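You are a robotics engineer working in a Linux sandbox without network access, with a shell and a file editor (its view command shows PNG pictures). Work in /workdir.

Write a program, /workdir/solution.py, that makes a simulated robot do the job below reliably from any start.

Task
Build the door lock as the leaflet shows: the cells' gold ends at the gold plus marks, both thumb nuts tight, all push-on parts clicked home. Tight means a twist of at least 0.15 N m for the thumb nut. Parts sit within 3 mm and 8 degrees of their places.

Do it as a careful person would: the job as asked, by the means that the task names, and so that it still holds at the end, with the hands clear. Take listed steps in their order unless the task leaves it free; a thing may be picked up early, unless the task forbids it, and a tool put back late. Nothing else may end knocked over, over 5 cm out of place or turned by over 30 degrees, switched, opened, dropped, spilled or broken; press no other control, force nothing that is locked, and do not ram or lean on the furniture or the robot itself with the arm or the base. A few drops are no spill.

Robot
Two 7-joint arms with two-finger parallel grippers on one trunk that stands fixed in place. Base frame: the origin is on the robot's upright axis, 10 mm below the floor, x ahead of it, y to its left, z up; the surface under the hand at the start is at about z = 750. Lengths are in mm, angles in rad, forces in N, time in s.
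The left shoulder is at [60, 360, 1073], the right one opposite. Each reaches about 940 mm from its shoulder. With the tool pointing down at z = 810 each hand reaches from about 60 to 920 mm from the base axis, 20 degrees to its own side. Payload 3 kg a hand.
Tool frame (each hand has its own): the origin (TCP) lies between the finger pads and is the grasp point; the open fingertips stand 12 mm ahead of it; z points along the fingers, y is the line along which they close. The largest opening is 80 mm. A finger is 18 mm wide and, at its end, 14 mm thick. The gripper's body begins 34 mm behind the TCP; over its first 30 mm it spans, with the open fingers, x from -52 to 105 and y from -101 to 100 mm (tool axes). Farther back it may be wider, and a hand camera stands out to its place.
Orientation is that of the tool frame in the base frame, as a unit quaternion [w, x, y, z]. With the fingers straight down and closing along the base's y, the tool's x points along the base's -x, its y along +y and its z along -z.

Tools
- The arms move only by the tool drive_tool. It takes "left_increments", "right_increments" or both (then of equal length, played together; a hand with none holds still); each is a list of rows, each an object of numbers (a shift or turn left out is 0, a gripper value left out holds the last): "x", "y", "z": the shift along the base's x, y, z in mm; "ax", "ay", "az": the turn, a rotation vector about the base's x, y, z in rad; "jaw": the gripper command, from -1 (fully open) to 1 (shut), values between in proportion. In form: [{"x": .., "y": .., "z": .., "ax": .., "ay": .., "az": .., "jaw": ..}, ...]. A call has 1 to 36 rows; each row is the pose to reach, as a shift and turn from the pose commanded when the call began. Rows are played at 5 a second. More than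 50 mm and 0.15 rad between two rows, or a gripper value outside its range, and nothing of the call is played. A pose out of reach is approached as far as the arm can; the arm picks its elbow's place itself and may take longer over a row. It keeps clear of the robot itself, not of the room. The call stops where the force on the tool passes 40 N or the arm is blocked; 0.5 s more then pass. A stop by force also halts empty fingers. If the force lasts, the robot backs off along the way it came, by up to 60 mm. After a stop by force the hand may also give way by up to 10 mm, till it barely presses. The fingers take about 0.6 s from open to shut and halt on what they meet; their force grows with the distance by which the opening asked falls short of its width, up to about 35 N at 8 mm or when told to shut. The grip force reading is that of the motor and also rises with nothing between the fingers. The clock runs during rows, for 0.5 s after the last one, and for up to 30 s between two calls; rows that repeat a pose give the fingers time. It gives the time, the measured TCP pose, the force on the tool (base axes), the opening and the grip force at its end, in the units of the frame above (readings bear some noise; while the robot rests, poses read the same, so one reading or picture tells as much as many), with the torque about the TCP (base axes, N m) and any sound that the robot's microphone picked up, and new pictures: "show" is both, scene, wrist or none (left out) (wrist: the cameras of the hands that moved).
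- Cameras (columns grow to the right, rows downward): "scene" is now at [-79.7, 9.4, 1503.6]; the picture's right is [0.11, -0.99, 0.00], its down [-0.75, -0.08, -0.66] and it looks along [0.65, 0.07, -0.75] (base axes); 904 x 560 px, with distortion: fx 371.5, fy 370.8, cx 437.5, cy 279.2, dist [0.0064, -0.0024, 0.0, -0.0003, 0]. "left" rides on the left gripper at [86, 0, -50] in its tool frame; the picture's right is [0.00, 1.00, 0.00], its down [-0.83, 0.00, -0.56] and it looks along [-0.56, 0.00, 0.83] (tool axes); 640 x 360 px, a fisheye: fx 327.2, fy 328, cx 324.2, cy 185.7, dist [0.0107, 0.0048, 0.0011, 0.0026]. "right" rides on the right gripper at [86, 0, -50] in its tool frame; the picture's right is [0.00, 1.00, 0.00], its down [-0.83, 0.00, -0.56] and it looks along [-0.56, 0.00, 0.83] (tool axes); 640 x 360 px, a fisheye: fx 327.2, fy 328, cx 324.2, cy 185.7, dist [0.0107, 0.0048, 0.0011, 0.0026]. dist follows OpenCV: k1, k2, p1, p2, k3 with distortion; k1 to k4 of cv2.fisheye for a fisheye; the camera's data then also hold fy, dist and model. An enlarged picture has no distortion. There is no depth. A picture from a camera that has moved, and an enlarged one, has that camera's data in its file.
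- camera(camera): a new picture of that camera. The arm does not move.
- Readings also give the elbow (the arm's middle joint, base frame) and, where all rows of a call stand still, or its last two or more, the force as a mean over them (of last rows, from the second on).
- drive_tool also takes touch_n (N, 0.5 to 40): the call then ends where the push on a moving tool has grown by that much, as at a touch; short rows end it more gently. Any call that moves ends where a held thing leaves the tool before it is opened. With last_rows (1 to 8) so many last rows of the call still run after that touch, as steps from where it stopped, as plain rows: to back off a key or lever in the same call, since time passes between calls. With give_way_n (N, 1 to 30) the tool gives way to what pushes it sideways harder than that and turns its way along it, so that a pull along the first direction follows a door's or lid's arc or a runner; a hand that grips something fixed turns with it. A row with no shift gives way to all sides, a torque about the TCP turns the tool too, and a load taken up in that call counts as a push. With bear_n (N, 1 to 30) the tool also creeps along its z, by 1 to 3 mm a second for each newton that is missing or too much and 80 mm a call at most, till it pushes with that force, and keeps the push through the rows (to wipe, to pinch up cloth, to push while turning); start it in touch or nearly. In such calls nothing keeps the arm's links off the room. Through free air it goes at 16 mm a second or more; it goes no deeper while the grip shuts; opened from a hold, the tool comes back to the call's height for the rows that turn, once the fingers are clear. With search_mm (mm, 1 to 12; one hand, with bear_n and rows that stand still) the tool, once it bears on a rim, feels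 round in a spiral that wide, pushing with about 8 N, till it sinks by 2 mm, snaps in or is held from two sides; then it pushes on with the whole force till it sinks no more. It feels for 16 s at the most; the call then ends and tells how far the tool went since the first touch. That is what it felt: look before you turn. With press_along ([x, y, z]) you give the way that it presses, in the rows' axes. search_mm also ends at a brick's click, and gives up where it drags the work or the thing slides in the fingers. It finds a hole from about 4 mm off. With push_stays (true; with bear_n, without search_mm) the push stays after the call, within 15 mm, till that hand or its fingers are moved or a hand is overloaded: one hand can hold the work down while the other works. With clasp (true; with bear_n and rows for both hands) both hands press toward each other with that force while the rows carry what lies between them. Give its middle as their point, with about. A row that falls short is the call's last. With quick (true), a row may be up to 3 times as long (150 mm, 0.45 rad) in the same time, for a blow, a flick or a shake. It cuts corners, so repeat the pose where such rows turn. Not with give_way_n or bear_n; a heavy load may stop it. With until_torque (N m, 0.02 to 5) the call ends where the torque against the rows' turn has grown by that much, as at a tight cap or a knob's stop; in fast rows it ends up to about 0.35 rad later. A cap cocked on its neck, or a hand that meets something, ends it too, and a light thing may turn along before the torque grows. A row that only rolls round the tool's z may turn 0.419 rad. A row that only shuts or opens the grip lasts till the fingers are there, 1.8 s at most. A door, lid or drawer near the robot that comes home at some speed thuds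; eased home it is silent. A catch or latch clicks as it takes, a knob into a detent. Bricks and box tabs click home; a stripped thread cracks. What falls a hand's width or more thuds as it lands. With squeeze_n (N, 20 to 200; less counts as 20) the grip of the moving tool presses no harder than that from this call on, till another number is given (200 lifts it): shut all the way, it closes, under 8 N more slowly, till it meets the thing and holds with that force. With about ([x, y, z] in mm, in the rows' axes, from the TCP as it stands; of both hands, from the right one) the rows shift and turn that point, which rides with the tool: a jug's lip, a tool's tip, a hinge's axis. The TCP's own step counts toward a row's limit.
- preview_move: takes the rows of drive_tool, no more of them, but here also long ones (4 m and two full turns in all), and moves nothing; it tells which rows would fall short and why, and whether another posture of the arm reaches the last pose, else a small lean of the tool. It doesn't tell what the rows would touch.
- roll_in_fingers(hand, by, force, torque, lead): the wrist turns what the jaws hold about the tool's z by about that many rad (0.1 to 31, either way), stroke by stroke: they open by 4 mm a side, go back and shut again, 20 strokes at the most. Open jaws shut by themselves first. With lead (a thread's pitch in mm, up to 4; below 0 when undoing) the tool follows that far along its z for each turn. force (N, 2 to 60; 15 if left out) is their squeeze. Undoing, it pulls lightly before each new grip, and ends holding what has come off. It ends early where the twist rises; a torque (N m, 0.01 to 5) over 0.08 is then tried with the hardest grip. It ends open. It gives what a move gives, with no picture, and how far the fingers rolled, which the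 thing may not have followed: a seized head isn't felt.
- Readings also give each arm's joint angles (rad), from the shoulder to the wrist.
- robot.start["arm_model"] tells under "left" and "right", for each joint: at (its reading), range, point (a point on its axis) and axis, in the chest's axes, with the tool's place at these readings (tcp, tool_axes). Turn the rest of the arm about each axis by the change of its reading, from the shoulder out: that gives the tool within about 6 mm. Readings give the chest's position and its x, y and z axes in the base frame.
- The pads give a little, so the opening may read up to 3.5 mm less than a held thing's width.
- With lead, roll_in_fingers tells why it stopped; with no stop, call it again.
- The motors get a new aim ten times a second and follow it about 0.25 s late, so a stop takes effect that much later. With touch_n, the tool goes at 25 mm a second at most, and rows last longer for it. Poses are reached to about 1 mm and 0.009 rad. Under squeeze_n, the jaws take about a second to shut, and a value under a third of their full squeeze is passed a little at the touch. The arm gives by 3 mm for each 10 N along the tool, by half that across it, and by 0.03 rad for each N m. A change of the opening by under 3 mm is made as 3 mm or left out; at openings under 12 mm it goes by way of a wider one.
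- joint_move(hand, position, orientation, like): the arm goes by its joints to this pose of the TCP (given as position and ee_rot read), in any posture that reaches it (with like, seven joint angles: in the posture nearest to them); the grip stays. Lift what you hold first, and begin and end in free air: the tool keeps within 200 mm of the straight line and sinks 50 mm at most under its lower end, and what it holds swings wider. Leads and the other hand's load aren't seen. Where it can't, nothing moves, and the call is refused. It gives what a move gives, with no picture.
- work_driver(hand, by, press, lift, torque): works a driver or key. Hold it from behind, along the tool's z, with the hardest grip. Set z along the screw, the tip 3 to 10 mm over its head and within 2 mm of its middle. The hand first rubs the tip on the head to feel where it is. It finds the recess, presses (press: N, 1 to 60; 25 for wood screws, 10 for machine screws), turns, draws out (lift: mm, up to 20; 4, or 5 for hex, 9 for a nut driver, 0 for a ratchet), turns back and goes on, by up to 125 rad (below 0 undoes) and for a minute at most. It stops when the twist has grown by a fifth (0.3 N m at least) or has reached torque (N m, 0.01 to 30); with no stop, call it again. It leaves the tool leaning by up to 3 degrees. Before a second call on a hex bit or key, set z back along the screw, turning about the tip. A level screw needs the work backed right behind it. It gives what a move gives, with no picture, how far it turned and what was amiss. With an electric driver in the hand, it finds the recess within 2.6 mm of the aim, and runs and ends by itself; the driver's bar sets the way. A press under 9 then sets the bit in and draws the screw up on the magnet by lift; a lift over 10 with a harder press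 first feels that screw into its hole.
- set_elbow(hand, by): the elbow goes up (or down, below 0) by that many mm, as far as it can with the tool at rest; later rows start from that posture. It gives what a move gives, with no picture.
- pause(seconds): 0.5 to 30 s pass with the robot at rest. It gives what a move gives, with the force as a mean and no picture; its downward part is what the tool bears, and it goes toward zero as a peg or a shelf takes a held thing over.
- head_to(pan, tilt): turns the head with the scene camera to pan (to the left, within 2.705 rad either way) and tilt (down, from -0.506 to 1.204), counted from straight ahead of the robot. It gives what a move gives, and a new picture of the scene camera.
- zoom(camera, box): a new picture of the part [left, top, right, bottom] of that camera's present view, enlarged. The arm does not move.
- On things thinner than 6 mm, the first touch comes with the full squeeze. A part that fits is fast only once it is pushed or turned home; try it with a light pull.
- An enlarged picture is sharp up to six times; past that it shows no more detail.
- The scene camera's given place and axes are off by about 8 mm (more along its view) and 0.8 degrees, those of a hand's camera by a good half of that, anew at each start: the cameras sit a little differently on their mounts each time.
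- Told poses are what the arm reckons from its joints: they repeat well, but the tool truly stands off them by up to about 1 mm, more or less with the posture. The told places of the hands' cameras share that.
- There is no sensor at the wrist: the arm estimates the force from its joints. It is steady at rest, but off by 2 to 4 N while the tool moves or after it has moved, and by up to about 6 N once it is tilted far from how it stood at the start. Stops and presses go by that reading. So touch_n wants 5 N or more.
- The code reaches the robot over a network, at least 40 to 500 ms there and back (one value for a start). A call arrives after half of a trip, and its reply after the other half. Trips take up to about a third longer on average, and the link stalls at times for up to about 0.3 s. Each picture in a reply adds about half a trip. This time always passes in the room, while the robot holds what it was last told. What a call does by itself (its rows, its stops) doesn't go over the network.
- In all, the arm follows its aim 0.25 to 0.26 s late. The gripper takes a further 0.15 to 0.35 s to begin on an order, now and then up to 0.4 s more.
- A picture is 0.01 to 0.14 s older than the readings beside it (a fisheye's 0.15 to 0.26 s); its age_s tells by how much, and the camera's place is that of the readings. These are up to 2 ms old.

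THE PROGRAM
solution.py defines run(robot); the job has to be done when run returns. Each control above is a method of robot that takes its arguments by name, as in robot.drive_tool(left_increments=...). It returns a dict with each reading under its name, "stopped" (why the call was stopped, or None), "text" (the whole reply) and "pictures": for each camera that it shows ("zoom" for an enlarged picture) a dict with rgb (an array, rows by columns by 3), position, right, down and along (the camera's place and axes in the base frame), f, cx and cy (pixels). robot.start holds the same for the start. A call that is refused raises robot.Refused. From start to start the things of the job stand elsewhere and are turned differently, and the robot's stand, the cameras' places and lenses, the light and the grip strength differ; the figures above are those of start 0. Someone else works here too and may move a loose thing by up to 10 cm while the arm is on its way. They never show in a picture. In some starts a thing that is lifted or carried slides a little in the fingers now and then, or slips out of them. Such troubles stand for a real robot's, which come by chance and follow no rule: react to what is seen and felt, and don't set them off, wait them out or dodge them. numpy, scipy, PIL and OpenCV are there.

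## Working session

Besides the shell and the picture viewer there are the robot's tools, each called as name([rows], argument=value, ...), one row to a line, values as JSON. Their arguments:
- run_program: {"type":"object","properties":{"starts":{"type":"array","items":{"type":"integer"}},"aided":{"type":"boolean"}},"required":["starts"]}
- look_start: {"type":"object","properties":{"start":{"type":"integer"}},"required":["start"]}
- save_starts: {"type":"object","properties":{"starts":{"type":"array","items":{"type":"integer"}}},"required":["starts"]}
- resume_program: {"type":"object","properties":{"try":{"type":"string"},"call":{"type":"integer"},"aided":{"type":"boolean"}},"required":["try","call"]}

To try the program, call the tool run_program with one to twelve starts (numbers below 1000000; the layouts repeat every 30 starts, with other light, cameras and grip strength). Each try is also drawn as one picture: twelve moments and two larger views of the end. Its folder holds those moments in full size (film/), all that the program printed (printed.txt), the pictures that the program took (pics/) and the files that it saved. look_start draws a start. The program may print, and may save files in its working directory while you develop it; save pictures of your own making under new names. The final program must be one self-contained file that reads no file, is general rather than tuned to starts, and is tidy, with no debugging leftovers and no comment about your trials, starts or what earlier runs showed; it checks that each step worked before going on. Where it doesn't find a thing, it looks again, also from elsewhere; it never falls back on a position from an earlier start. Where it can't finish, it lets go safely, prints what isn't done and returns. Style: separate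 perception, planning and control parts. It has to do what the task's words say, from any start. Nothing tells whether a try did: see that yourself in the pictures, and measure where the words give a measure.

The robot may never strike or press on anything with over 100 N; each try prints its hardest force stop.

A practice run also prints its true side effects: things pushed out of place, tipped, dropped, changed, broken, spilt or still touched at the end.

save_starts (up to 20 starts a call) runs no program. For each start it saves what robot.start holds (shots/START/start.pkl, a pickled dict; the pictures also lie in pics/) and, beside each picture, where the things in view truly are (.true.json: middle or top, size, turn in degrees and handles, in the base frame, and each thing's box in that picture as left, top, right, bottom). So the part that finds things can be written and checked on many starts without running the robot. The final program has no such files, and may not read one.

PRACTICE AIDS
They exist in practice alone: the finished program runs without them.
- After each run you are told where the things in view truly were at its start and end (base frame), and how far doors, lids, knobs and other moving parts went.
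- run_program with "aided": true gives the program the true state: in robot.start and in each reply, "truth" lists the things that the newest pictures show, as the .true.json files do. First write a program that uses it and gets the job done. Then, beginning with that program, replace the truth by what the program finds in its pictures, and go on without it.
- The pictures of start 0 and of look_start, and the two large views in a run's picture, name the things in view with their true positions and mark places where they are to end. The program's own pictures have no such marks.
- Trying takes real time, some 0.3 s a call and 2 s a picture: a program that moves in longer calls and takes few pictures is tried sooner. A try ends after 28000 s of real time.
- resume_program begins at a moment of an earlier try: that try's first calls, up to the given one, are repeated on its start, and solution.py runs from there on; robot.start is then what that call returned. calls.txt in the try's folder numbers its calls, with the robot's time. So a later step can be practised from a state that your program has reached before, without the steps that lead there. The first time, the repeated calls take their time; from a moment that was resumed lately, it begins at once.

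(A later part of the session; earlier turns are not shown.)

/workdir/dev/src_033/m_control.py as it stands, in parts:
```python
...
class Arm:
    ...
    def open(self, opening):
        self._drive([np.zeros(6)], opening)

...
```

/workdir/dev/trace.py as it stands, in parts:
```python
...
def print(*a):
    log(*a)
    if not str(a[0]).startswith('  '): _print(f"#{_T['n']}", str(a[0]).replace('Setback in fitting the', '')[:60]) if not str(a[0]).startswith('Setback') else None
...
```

```bash
cd /workdir && cat src/e_survey.py && cat dev/trace.py dev/ed.py dev/t.sh dev/sinks.py
```

```text
# Ranges of hue (degrees), saturation and brightness.
COLOURS = {"red": ((-25, 18), (0.45, 1), (0.25, 2)), "gold": ((14, 65), (0.36, 1), (0.2, 2)),
           "green": ((85, 178), (0.3, 1), (0.15, 2)), "blue": ((180, 250), (0.36, 1), (0.35, 2)),
           "black": ((-30, 330), (0, 0.45), (0, 0.42)), "grey": ((-30, 330), (0, 0.3), (0.25, 2)),
           "white": ((-30, 330), (0, 0.25), (0.5, 2)), "paper": ((-30, 330), (0, 0.25), (0.72, 2))}


def has_colour(rgb, names):
    """Which of the pixels, 0 to 1 with white at 1, have one of the named colours."""
    hsv = cv2.cvtColor(np.float32(rgb).reshape(1, -1, 3), cv2.COLOR_RGB2HSV).reshape(rgb.shape)
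    hsv[..., 0] = (hsv[..., 0] + 30) % 360 - 30
    ranges = [np.transpose(COLOURS[name]) for name in names]
    return np.any([np.all((hsv >= low) & (hsv <= high), axis=-1) for low, high in ranges], axis=0)


def colours_on(view, body, places):
    """The colours of those of the body's places that are in sight, with white at 1."""
    colours = view.colours(view.project(body.to_world(places))) / view.camera.white
    return colours[view.shows(body, places)]


def colour_match(view, kind, body, unseen=0.0):
    """The share of the kind's patches that show their colour where the body is."""
    seen = {name: colours_on(view, body, places) for name, places in kind.patches.items()}
    return np.mean([np.mean(has_colour(colours, [name])) for name, colours in seen.items() if len(colours)] or unseen)


@dataclass(eq=False)
class Part:
    """A thing of a known kind, and how well its edges and colours were borne out when it was seen."""
    kind: Kind
    body: Body
    support: float = 1.0
    colour: float = 1.0

    @property
    def merit(self):
        return self.support + 0.7 * self.colour


def spot(view, kind, guesses, radius, spreads=(3, 3, 1, 0.002, 0.002, 0.1)):
    """The best sighting of the kind, turned about the upright, within radius of one of the guessed bodies."""
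    size, period = guesses[0].radius, kind.repeat if guesses[0].is_upright else HALF_TURN
    view = view.around(guesses[0].middle, 1.1 * size + radius)
    grain = max(0.8, size / 35)
    count = int(period * size / (4 * grain)) + 1
    yaws = period * wrap(np.arange(count) / count, 1)
    ranked = search_level(view, [guess.turned(turn(Z * yaw)) for guess in guesses for yaw in yaws], radius, grain)[:12]
    ranked.sort(key=lambda found: -found[0] - 0.3 * colour_match(view, kind, found[1]))
    fits = [fit_body([view], body, spreads) for _, body in ranked[:2]]
    return max((Part(kind, body, share, colour_match(view, kind, body)) for body, share in fits), key=lambda part: part.merit)


def stitch(pictures):
    """Joins enlarged pictures of one camera into one picture."""
    focal = pictures[0]["f"]
    spans = [(np.array([(0, 0), p["rgb"].shape[1::-1]]) - (p["cx"], p["cy"])) * focal / p["f"] for p in pictures]
    low, high = np.min(spans, axis=(0, 1)), np.max(spans, axis=(0, 1))
    size = tuple(int(length) for length in high - low)
    rgb = np.zeros((size[1], size[0], 3), np.uint8)
    for picture, span in zip(pictures, spans):
        matrix = np.c_[np.eye(2) * focal / picture["f"], span[0] - low]
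        cv2.warpAffine(picture["rgb"], matrix, size, rgb, borderMode=cv2.BORDER_TRANSPARENT)
    return dict(pictures[0], rgb=rgb, cx=-low[0], cy=-low[1])


def regions(mask, least=30):
    """The pixels of each connected region of the mask, the largest first."""
    _, labels, stats, _ = cv2.connectedComponentsWithStats(mask.astype(np.uint8), connectivity=4)
    found = [np.argwhere(labels[top:top + height, left:left + width] == label)[:, ::-1] + (left, top)
             for label, (left, top, width, height, area) in enumerate(stats) if label and area >= least]
    return sorted(found, key=len, reverse=True)


def hull_mask(pixels, shape):
    hull = cv2.convexHull(np.round(pixels).astype(np.int32))
    return cv2.fillConvexPoly(np.zeros(shape, np.uint8), hull, 1).astype(bool)


LEAFLET_LEAN = 0.46


class Survey:
    """The table as the head's camera shows it: where it is bare, and what lies on it."""
    SHRINK = 2

    def __init__(self, view, level):
        self.view, self.level = view, level
        rgb = cv2.GaussianBlur(view.rgb, (0, 0), 1.2)[::self.SHRINK, ::self.SHRINK].astype(np.float32)
        brightness = rgb.min(axis=2)
        view.camera.white = np.median(rgb[brightness >= np.percentile(brightness, 97)], axis=0)
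        self.rgb = rgb / view.camera.white
        contrast = self._contrast(rgb)
        bare = np.linalg.norm(contrast, axis=2) < 1
        self.shadow = (contrast[..., 0] < 0) & (np.linalg.norm(contrast * (0.25, 0.6, 0.6), axis=2) < 1)
        rim = cv2.convexHull(regions(cv2.erode(bare.astype(np.uint8), np.ones((7, 7))))[0])[:, 0]
        self.table, self.table_rim = hull_mask(rim, bare.shape), self._on_table(rim)
        self.unexplained = self.table & ~bare
        self.leaflet = self._leaflet()

    @staticmethod
    def _contrast(rgb):
        """How each pixel differs in brightness and tint from the table, whose tone changes slowly across the picture."""
        red, green, blue = np.log(rgb + 12).transpose(2, 0, 1)
        tone = np.dstack([(red + green + blue) / 0.66, (blue - red) / 0.1, (2 * green - red - blue) / 0.1])
        height, width = red.shape
        usual = np.median(tone[height // 3:height * 3 // 4, width // 3:width * 2 // 3], axis=(0, 1))
        for limit in (1.5, 1.2, 1.0):
            bare = np.linalg.norm(tone - usual, axis=2) < limit
            sums = cv2.resize(np.dstack([tone * bare[..., None], bare]), None, fx=0.125, fy=0.125, interpolation=cv2.INTER_AREA)
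            sums = cv2.resize(cv2.GaussianBlur(sums, (0, 0), 4), (width, height))
            usual = sums[..., :3] / (sums[..., 3:] + 1e-6)
        return tone - usual

    def _on_table(self, pixels, height=0.0):
        return self.view.on_level(np.asarray(pixels) * self.SHRINK, self.level + height)

    def _leaflet(self):
        """The leaflet with the room behind it, leaning back from its lower edge, as a list of no or one body."""
        papers = regions(self.unexplained & has_colour(self.rgb, ["paper"]), least=1500)
        if not papers:
            return []
        columns = np.unique(papers[0][:, 0])
        rim = np.array([(column, papers[0][papers[0][:, 0] == column, 1].max()) for column in columns])
        half = len(rim) // 2
        slope = np.median((rim[-half:, 1] - rim[:half, 1]) / (rim[-half:, 0] - rim[:half, 0]))
        line = slope * columns + np.median(rim[:, 1] - slope * columns)
        ends = np.c_[columns, line + 3][np.abs(rim[:, 1] - line) < 2][[0, -1]]
        above = papers[0][papers[0][:, 1] < np.interp(papers[0][:, 0], columns, line)]
        self._explain(np.vstack([above, ends]))
        left, right = self._on_table(ends)
        wall = Shape().box(0, 150, -3, norm(left - right) + 3, 0, 340, show="").placed(pose(rotation=turn(Y * LEAFLET_LEAN)))
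        return [Body(wall, flat_pose(*right, np.arctan2(right[0] - left[0], left[1] - right[1])))]

    def _explain(self, pixels):
        self.unexplained &= cv2.dilate(hull_mask(pixels, self.table.shape).astype(np.uint8), np.ones((5, 5))) == 0

    def _outline(self, body):
        return self.view.project(body.to_world(body.shape.outline(body.to_own(self.view.eye))[0])) / self.SHRINK

    def _sightings(self, kind, tilt, scales):
        """The best sighting of the kind, so tilted, in each region that has its colours and is large enough."""
        mask = np.zeros(self.table.shape, np.uint8)
        mask[self.unexplained] = has_colour(self.rgb[self.unexplained], kind.patches)
        model = Body(kind.shape, pose(rotation=turn(Y * tilt)), np.mean(scales)).resting_on(0)
        spreads = (5, 5, 0.1, 0.002, 0.002, 0.1, 1e-4 + np.ptp(scales) / 3)
        for region in regions(cv2.morphologyEx(mask, cv2.MORPH_CLOSE, np.ones((3, 3)))):
            points = self._on_table(region, model.middle[2])
            guess = shifted(model.pose, (points.min(axis=0) + points.max(axis=0)) / 2 - model.middle)
            outline = np.float32(self._outline(model.at(guess)))
            colours = self.rgb[region[:, 1], region[:, 0]]
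            if len(region) < 0.3 * cv2.contourArea(cv2.convexHull(outline)):
                continue
            if not all(has_colour(colours, [name]).any() for name in kind.patches):
                continue
            surplus = cv2.minEnclosingCircle(np.float32(region))[1] - cv2.minEnclosingCircle(outline)[1]
            radius = abs(surplus) * self.SHRINK * self.view.pixel_size(guess[:3, 3]) + 8
            yield spot(self.view, kind, [Body(kind.shape, guess, scale) for scale in scales], radius, spreads)

    def find(self, kinds, scales):
        """A part of each of the kinds that shows, upright or lying; a kind may be listed several times."""
        wanted, found = list(kinds), []
        sightings = [part for kind in dict.fromkeys(kinds) for tilt in kind.postures for part in self._sightings(kind, tilt, scales)]
        for part in sorted(sightings, key=lambda part: -part.merit):
            outline = self._outline(part.body)
            free = np.mean(self.unexplained[hull_mask(outline, self.table.shape)])
            if part.kind in wanted and part.merit > 0.9 and free > 0.5:
                wanted.remove(part.kind)
                found.append(part)
                self._explain(outline)
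        return found

    def clutter(self, height=14):
        """A box round each thing that is still unexplained."""
        boxes, mask = [], np.uint8(self.unexplained & ~self.shadow)
        for region in regions(cv2.morphologyEx(mask, cv2.MORPH_OPEN, np.ones((5, 5))), 60):
            (x, y), (length, width), angle = cv2.minAreaRect(np.float32(self._on_table(region, height / 3)[:, :2]))
            shape = Shape().box(-length / 2, length / 2, -width / 2, width / 2, 0, height, show="")
            boxes.append(Body(shape, flat_pose(x, y, self.level, np.radians(angle))))
        return boxes



# ---- dev tracing (not part of the final program) ----
import pickle, sys, time, os, traceback
np.set_printoptions(precision=2, suppress=True, linewidth=200)
_T = dict(n=0, job=None, t0=time.time(), k=0); _log = open('trace.txt', 'w', buffering=1); os.makedirs('fits', exist_ok=True); os.makedirs('state', exist_ok=True)
_print = print
def log(*a): _print(f"#{_T['n']} {_T['job'].rig.reading['clock']:.0f}s", *a, file=_log)
def print(*a):
    log(*a)
    if not str(a[0]).startswith('  '): _print(f"#{_T['n']}", str(a[0]).replace('Setback in fitting the', '')[:60]) if not str(a[0]).startswith('Setback') else None
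_KN = {k.name: k for k in list(globals().values()) if isinstance(k, Kind)}
def _name(shape): return next((k.name for k in _KN.values() if k.shape is shape), 'lock' if isinstance(shape, Group) else '?')
class _Robot:
    def __init__(s, r): s.r, s.start, s.Refused = r, r.start, r.Refused
    def __getattr__(s, name):
        def f(**a):
            out = getattr(s.r, name)(**a); _T['n'] += 1
            ex = [l for l in out['text'].split('\n') if l.startswith(('heard', 'stopped')) and 'changed by as much' not in l]
            if ex: log('   !', name, ' | '.join(ex)[:250])
            if any('left the tool' in l for l in ex): L = _T['job'].load; log('   DROP', L and L.part.kind.name, out[(L.arm.name if L else 'left') + '_position'])
            if 'truth' in out: _T['truth'] = out['truth']
            return out
        return f
_fit = fit_body
def _keep(tag, views, body, out, spreads, frame):
    j = _T['job']; f = f"fits/{_T['n']:04d}_{tag}.pkl"
    V = [(dict(v.picture, rgb=cv2.imencode('.jpg', v.rgb, [1, 93])[1]), v.camera.mount_error, v.camera.white.copy(), [(_name(b.shape), b.pose, b.scale, b.shape.boxes[2][0][1] * 2 if _name(b.shape) == '?' else 0) for b in v.blockers]) for v in views]
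    pickle.dump(dict(views=V, name=_name(body.shape), start=body.pose, end=out.pose, scale=body.scale, spreads=spreads, frame=frame, filled={j.scene.seats.index(s): y for s, y in j.scene.filled.items()}), open(f, 'wb'))
def fit_body(views, body, spreads, frame=None):
    out, share = _fit(views, body, spreads, frame); fr = sys._getframe(1)
    if fr.f_code.co_name in ('<genexpr>', '<listcomp>'): fr = fr.f_back
    if fr.f_code.co_qualname.startswith(('Job.', 'Scene.')):
        F = pose(body.position, body.pose[:3, :3]) if frame is None else frame; d = offset(F, out.pose @ inverse(body.pose) @ F)
        log('    ', fr.f_code.co_name, _name(body.shape), d[:3].round(1), (d[3:] * 1e3).round().astype(int), 'sup', round(share, 2)); _keep(fr.f_code.co_name, views, body, out, spreads, frame)
    return out, share
_spot = spot
def spot(view, kind, guesses, radius, *a, **k):
    p = _spot(view, kind, guesses, radius, *a, **k)
    if sys._getframe(1).f_code.co_qualname.startswith('Job.'):
        d = offset(guesses[0].pose, p.body.pose); log('     spot', kind.name, d[:3].round(1), round(d[5] * 1e3), 'sup', round(p.support, 2), 'col', round(p.colour, 2)); _keep('spot', [view], guesses[0], p.body, None, None)
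    return p
def _wrap(cls, name, before=None, after=None):
    f = getattr(cls, name)
    def g(self, *a, **k):
        s = before(self, *a) if before else None
        r = f(self, *a, **k)
        if after: after(self, s, r, *a)
        return r
    setattr(cls, name, g)
def _state(j, seat):
    s = j.scene; log('==', j.scene.seats.index(seat), seat.kind.name, f"real {time.time() - _T['t0']:.0f}")
    pickle.dump(dict(seat=s.seats.index(seat), level=s.level, scale=s.scale, lock=s.lock.body.pose, filled={s.seats.index(k): y for k, y in s.filled.items()}, snapped=[s.seats.index(k) for k in j.snapped],
        parts=[(p.kind.name, p.body.pose) for p in [s.lock] + s.loose], boxes=[(b.shape.boxes, b.pose) for b in s.leaflet + s.clutter], rim=s.table_rim, n=_T['n'],
        head=(j.head.camera.mount_error, j.head.camera.white), reading={k: v for k, v in j.rig.reading.items() if k != 'pictures'},
        arms={a.name: (a.camera.mount_error, a.camera.white, a.aim, a.mount, dict(a.lens, rgb=a.lens['rgb'].shape)) for a in j.arms.values()}), open(f"state/{_T['n']}.pkl", 'wb'))
_wrap(Job, 'install', _state)
_wrap(Job, 'carry_out', lambda j, m: log('  move', m.part.kind.name, j.arms[m.reach].name, m.part.body.position.round(), '->', 'seat' if m.seat else m.goal[:3, 3].round(), 'lean', round(norm(lean_of(m.part.body.pose @ m.grip.pose)), 2), 'cost', round(m.cost, 1), 'weak', round(m.grip.weakness, 1), 'w', round(m.grip.width), 'tilt', round(tilt_of(m.part.body.pose), 2), round(tilt_of(m.goal), 2)))
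_wrap(Job, 'take', None, lambda j, s, r, m: log('     took', r, 'width', round(j.arms[m.reach].width - m.grip.width, 1), j.arms[m.reach].read('grasp_force')))
_wrap(Job, 'sink', lambda j, arm, seat, home, *a: _T.update(home=home), lambda j, s, r, arm, seat, home, *a: log('     sunk', seat.kind.name, r, (arm.pose - home)[:3, 3].round(1)))
_wrap(Job, 'survey', None, lambda j, s, r: log('  survey', len(j.scene.loose), 'of', len(j.scene.seats) - len(j.scene.filled), 'lock', round(j.scene.lock.merit, 2), [(p.kind.name, round(float(p.merit), 2)) for p in j.scene.loose if p.merit < 1.3]))
_wrap(Job, 'get_ready', None, lambda j, s, r: log('  ready', len(j.scene.loose), round(j.scene.level, 1), round(j.scene.scale, 3), [s.place[3] > 0 for s in j.scene.seats if s.kind is CELL], [(p.kind.name, round(float(p.merit), 2)) for p in j.scene.loose if p.merit < 1.3]))
_wrap(Arm, 'twist', None, lambda a, s, r, t: log('     twist', r, a.rig.reading['stopped'], a.rig.reading.get('fingers rolled'), a.rig.reading.get('strokes'), a.read('joint angles')))
_wrap(Arm, 'settle', lambda a: a.read('joint angles'), lambda a, s, r: log('     settle', a.name, s, a.read('joint angles') if (s != a.read('joint angles')).any() else ''))
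def _pack(v): return (dict(v.picture, rgb=cv2.imencode('.jpg', v.rgb, [1, 95])[1]), v.camera.mount_error, v.camera.white.copy(), [(_name(b.shape), b.pose, b.scale, b.shape.boxes[2][0][1] * 2 if _name(b.shape) == '?' else 0) for b in v.blockers])
def _hunted(h, t, r, point):
    j = _T['job']; log('  hunt', h.kind.name, point[:2].round(), f'{time.process_time() - t:.0f}s', r and f'at {(r.body.middle - Z * h.level).round()} tilt {tilt_of(r.body.pose):.2f} sup {r.support:.2f} col {r.colour:.2f}')
    pickle.dump(dict(views=[_pack(v) for v in h.views], name=h.kind.name, start=h.last.pose, end=(r.body if r else h.last).pose, found=r.support > .4, scale=h.last.scale, point=point, level=h.level, known=[(_name(b.shape), b.pose) for b in h.known],
        filled={j.scene.seats.index(s): y for s, y in j.scene.filled.items()}), open(f"fits/{_T['n']:04d}_hunt.pkl", 'wb'))
_wrap(Hunt, 'near', lambda *a: time.process_time(), _hunted)
_wrap(Job, 'sighting_pose', None, lambda j, s, r, tool, p: norm(offset(tool, r)) > 1 and log('     sighting', offset(tool, r)[1].round()))
def _home(): return next((f.f_locals['home'] for f in (sys._getframe(3),) if 'home' in f.f_locals), None)
def _touch(tag):
    def after(a, s, r, *args):
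        h = _home(); log('      ', tag, round(float(args[0]), 1), r, (a.pose - (s if h is None else h))[:3, 3].round(1), a.read('ft_force'))
    return after
_wrap(Arm, 'lower', lambda a, d: a.aim, _touch('lower')); _wrap(Arm, 'press', lambda a, d: a.aim, _touch('press'))
def _restore(robot):
    D = pickle.load(open(open('/workdir/dev/resume.txt').read().strip(), 'rb'))
    robot.start = dict(D['reading'], pictures={n: dict(v[4], rgb=np.zeros(v[4]['rgb'], np.uint8)) for n, v in D['arms'].items()})
    j = _T['job'] = Job(robot); s = j.scene; _T['n'] = D['n']
    for a in j.arms.values(): a.camera.mount_error, a.camera.white, a.aim, a.mount = D['arms'][a.name][:4]
    j.head.camera.mount_error, j.head.camera.white = D['head']
    s.level, s.scale, s.table_rim, s.seats = D['level'], D['scale'], D['rim'], leaflet_seats([1, -1, 1, -1])
    P = [Part(_KN[n], Body(_KN[n].shape, p, s.scale)) for n, p in D['parts']]; s.lock, s.loose = P[0], P[1:]
    B = [Body(Shape().box(*np.c_[b[0][0], b[0][1]].ravel(), show=''), p) for b, p in D['boxes']]; s.leaflet, s.clutter = B[:1], B[1:]
    s.filled = {s.seats[k]: y for k, y in D['filled'].items()}; s._remodel()
    j.snapped = {s.seats[k] for k in D['snapped']}; j.get_ready = lambda: None; inst = j.install
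    j.install = lambda seat: None if s.seats.index(seat) < D['seat'] else inst(seat)
    return j
def run(robot):
    robot = _Robot(robot)
    j = _T['job'] = _restore(robot) if robot.start.get('clock', 1) > 0 else Job(robot)
    if 'HOOK' in globals(): HOOK(j)
    if 'STOP' in globals():
        inst = j.install; j.install = lambda seat: inst(seat) if j.scene.seats.index(seat) < STOP else None
    try: j.run()
    except Exception: log(traceback.format_exc()); _print(traceback.format_exc()[-400:])
    log('end real', round(time.time() - _T['t0']))
def edit(p,*pairs):
    p=p if p[0]=='/' else '/workdir/'+p; s=open(p).read()
    for a,b in zip(pairs[::2],pairs[1::2]):
        if isinstance(a,tuple):
            i=s.index(a[0]); j=s.index(a[1],i+1) if a[1] else len(s); s=s[:i]+b+s[j:]
        else:
            assert s.count(a)==1,(s.count(a),a); s=s.replace(a,b)
    open(p,'w').write(s)
#!/bin/bash
awk -v a=$2 -v b=$3 '{n=substr($1,2)+0} n>=a&&n<=b' /workdir/runs/$1/trace.txt | grep -v "${4:-settle\|follow_lock\|see_load}" | cut -c1-150; echo
import sys,re,glob,collections,numpy as np
first=collections.defaultdict(list)
for f in sorted(sum((glob.glob(f'/workdir/runs/{r}_start*/trace.txt') for r in sys.argv[1:]),[])):
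    seq=[]
    for l in open(f):
        if ' took ' in l or 'sighting' in l or 'follow_lock' in l: seq=[]
        m=re.search(r'(lower|press|feel) ([\d.]+) (\w+) \[([^\]]*)\]',l)
        if m: seq.append((m[1][0]+(m[2][:-2] if m[1]=='press' else ''),float(m[4].split()[2])))
        if 'snap' in l: seq.append(('SNAP',0))
        if 'passed its limit' in l: seq.append(('STOP',float(re.search(r'at (\d+) N',l)[1])))
        m=re.search(r'sunk (.*) (True|False)',l)
        if m:
            first[m[1]].append(seq[0][1])
            if (len(seq)>1 and m[1] not in('button','knob','battery cover')) or m[2]=='False' or any(s[0]=='STOP' for s in seq): print(f.split('/')[3][9:],l.split()[0],m[1],m[2],' '.join(f'{a}:{b}' for a,b in seq))
for k,v in first.items(): print(k,len(v),np.percentile(v,[0,10,50,90,100]).round(1))
```

```bash
cd /workdir && OMP_NUM_THREADS=1 python3 dev/sinks.py 031 033 | cut -c1-140
```

```text
19 #471 button False l:4.5 p33:2.3
19 #530 relay True l:5.0 p9:0.1 l:0.1
19 #693 cell True l:7.0 p9:5.2 l:5.1
20 #146 sensor True l:3.2 p9:1.6 l:1.3
20 #687 cell True l:7.3 p9:6.3 l:6.0
22 #767 cell True l:7.0 p9:6.9 l:6.8 p16:4.2 l:4.3
24 #724 cell True l:7.5 p9:6.4 l:6.4
25 #511 button True l:4.1 STOP:55.0 p33:0.1
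26 #237 motor True l:5.9 p9:2.3 l:2.3
26 #588 relay False l:3.8 p9:3.6 l:3.5 p16:3.6 l:3.6
26 #606 relay False l:3.5 p9:3.5 l:3.5 p16:3.6 l:3.5
26 #623 relay False l:3.8 p9:3.8 l:3.8 p16:3.5 l:3.7
27 #760 cell True l:6.7 p9:5.8 l:5.7
27 #834 cell True l:6.9 p9:6.0 l:6.0
28 #272 motor True l:6.3 p9:3.0 l:3.0
28 #665 relay False l:3.9 p9:3.9 l:3.9 p16:3.9 l:3.9
28 #903 cell True l:6.7 p9:6.3 l:6.3
29 #454 thumb nut True l:8.8 p9:8.6 l:8.5 p16:3.5 l:3.5
29 #790 battery cover False l:8.9
120 #695 cell True l:7.1 p9:6.1 l:6.1
121 #228 sensor True l:4.1 p9:4.0 l:4.1 STOP:91.0 p16:1.3 l:1.3
121 #322 thumb nut True l:7.5 p9:2.9 l:2.9
123 #194 sensor True STOP:41.0 l:2.5
123 #230 motor False l:5.0 p9:4.9 l:4.9 p16:4.9 l:4.9
123 #243 motor False l:4.9 p9:4.9 l:4.9 p16:4.8 l:4.8
123 #258 motor False l:8.0 p9:8.0 l:8.0 p16:7.7 l:7.7
124 #677 cell True l:6.9 p9:6.9 l:6.8 p16:4.5 l:4.5
125 #201 motor True l:6.5 p9:3.1 l:3.1
125 #674 cell True l:7.2 p9:7.1 l:7.1 p16:3.6 l:3.6
127 #667 cell True l:6.6 p9:6.2 l:6.2
127 #749 cell True l:7.3 p9:7.3 l:7.3 p16:4.3 l:4.3
127 #813 battery cover False l:10.1
127 #820 battery cover False l:10.3
128 #214 sensor True l:5.4 p9:5.3 l:5.3 p16:4.1 l:2.7
128 #253 motor True l:4.4 p9:4.4 l:4.4 p16:4.3 l:4.2
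128 #335 thumb nut True l:8.8 p9:5.1 l:5.1
128 #471 thumb nut False l:11.7 p9:11.7 l:11.7 p16:11.8 l:11.8
128 #487 thumb nut False l:11.8 p9:11.7 l:11.8 p16:11.6 l:11.6
128 #504 thumb nut False l:11.8 p9:11.8 l:11.7 p16:11.8 l:11.9
128 #1095 cell True l:6.8 p9:4.8 l:4.8
128 #1132 cell True l:6.7 p9:6.2 l:6.2
130 #67 circuit board True l:6.5 p9:6.3 l:6.3 p16:1.8 l:1.8
130 #88 deadbolt True l:12.6 p9:11.8 l:1.1
circuit board 24 [-0.4 -0.2  0.3  1.3  6.5]
deadbolt 24 [-0.5  0.   0.4  0.8 12.6]
yellow gear 23 [-1.1 -0.6 -0.3  0.3  1.1]
white gear 23 [-0.6 -0.4 -0.2  0.2  0.6]
black gear 23 [-0.6 -0.4  0.1  0.6  0.9]
sensor 22 [ 0.4  0.9  2.   4.  41. ]
motor 25 [1.6 2.2 3.2 6.1 8. ]
gear cover 21 [-0.5 -0.2  0.2  0.6  1.1]
thumb nut 45 [ 3.   3.3  4.5  8.3 11.8]
button 22 [0.2 0.7 1.2 3.5 4.5]
knob 21 [0.9 1.1 1.4 1.8 1.9]
relay 26 [-0.6  0.2  1.6  3.8  5. ]
buzzer 21 [-0.5  0.3  0.9  1.5  3.1]
cell 84 [2.6 4.  5.6 6.9 7.5]
battery cover 23 [ 0.6  0.7  1.2  7.5 10.3]
```

```bash
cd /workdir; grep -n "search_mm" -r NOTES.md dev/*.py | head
```

```text
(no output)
```

```bash
cd /workdir && cat > /tmp/xy.py <<'E'
import sys,re,glob,collections,numpy as np
rows=[]
rim={'circuit board':2.5,'deadbolt':2.5,'sensor':3.3,'motor':5.2,'relay':4.2,'buzzer':3.2,'thumb nut':7.2,'button':3,'knob':5,'battery cover':4,'cell':8.3}
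for f in sorted(sum((glob.glob(f'/workdir/runs/{r}_start*/trace.txt') for r in sys.argv[1:]),[])):
    seq=[]
    for l in open(f):
        if ' took ' in l or 'sighting' in l or 'follow_lock' in l: seq=[]
        m=re.search(r'(lower|press|feel) ([\d.]+) (\w+) \[([^\]]*)\]',l)
        if m: seq.append([float(x) for x in m[4].split()])
        m=re.search(r'sunk (.*) (True|False)',l)
        if m:
            bad=seq[0][2]>rim.get(m[1],2.5); rows.append(seq[0]+[bad])
            if bad: print(f.split('/')[3][9:],l.split()[0],m[1],seq[0],seq[-1])
R=np.array(rows); print(len(R),R[:,:2].mean(0),R[:,:2].std(0),np.percentile(np.hypot(R[:,0],R[:,1]),[50,90,99]))
E
python3 /tmp/xy.py 031 033
```

```text
19 #471 button [0.5, 0.3, 4.5] [0.7, -0.2, 2.3]
19 #530 relay [-0.2, -0.2, 5.0] [0.3, 1.4, 0.1]
25 #511 button [-0.0, -0.2, 4.1] [-0.3, 0.4, 0.1]
26 #237 motor [-0.0, -0.2, 5.9] [-0.0, 0.8, 2.3]
28 #272 motor [0.1, 0.1, 6.3] [-0.7, 0.5, 3.0]
29 #454 thumb nut [0.0, -0.1, 8.8] [-0.3, 0.0, 3.5]
29 #563 button [0.3, -0.5, 3.2] [0.3, -0.8, -1.0]
29 #790 battery cover [-0.9, -0.2, 8.9] [-0.9, -0.2, 8.9]
121 #228 sensor [-0.2, -0.4, 4.1] [0.1, 0.1, 1.3]
121 #322 thumb nut [0.3, 0.2, 7.5] [0.2, -0.9, 2.9]
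123 #258 motor [0.3, -0.3, 8.0] [0.8, -0.7, 7.7]
125 #201 motor [0.1, -0.4, 6.5] [0.8, 0.2, 3.1]
125 #481 button [-0.2, 0.4, 3.5] [-0.4, 0.4, 0.1]
127 #813 battery cover [0.6, 0.3, 10.1] [0.6, 0.3, 10.1]
127 #820 battery cover [-0.8, -0.1, 10.3] [-0.8, -0.1, 10.3]
128 #214 sensor [-0.7, -0.5, 5.4] [-0.4, 0.6, 2.7]
128 #335 thumb nut [-0.2, -0.3, 8.8] [-0.3, -0.4, 5.1]
128 #471 thumb nut [0.1, 0.2, 11.7] [0.8, 0.8, 11.8]
128 #487 thumb nut [0.2, -0.2, 11.8] [0.8, 0.6, 11.6]
128 #504 thumb nut [-0.2, -0.3, 11.8] [0.7, 0.6, 11.9]
130 #67 circuit board [0.7, -0.8, 6.5] [-0.3, -0.5, 1.8]
130 #88 deadbolt [0.0, -0.2, 12.6] [0.2, 0.5, 1.1]
427 [0.10843091 0.03255269] [0.38626794 0.40174537] [0.4472136  0.85440037 1.30284196]
```

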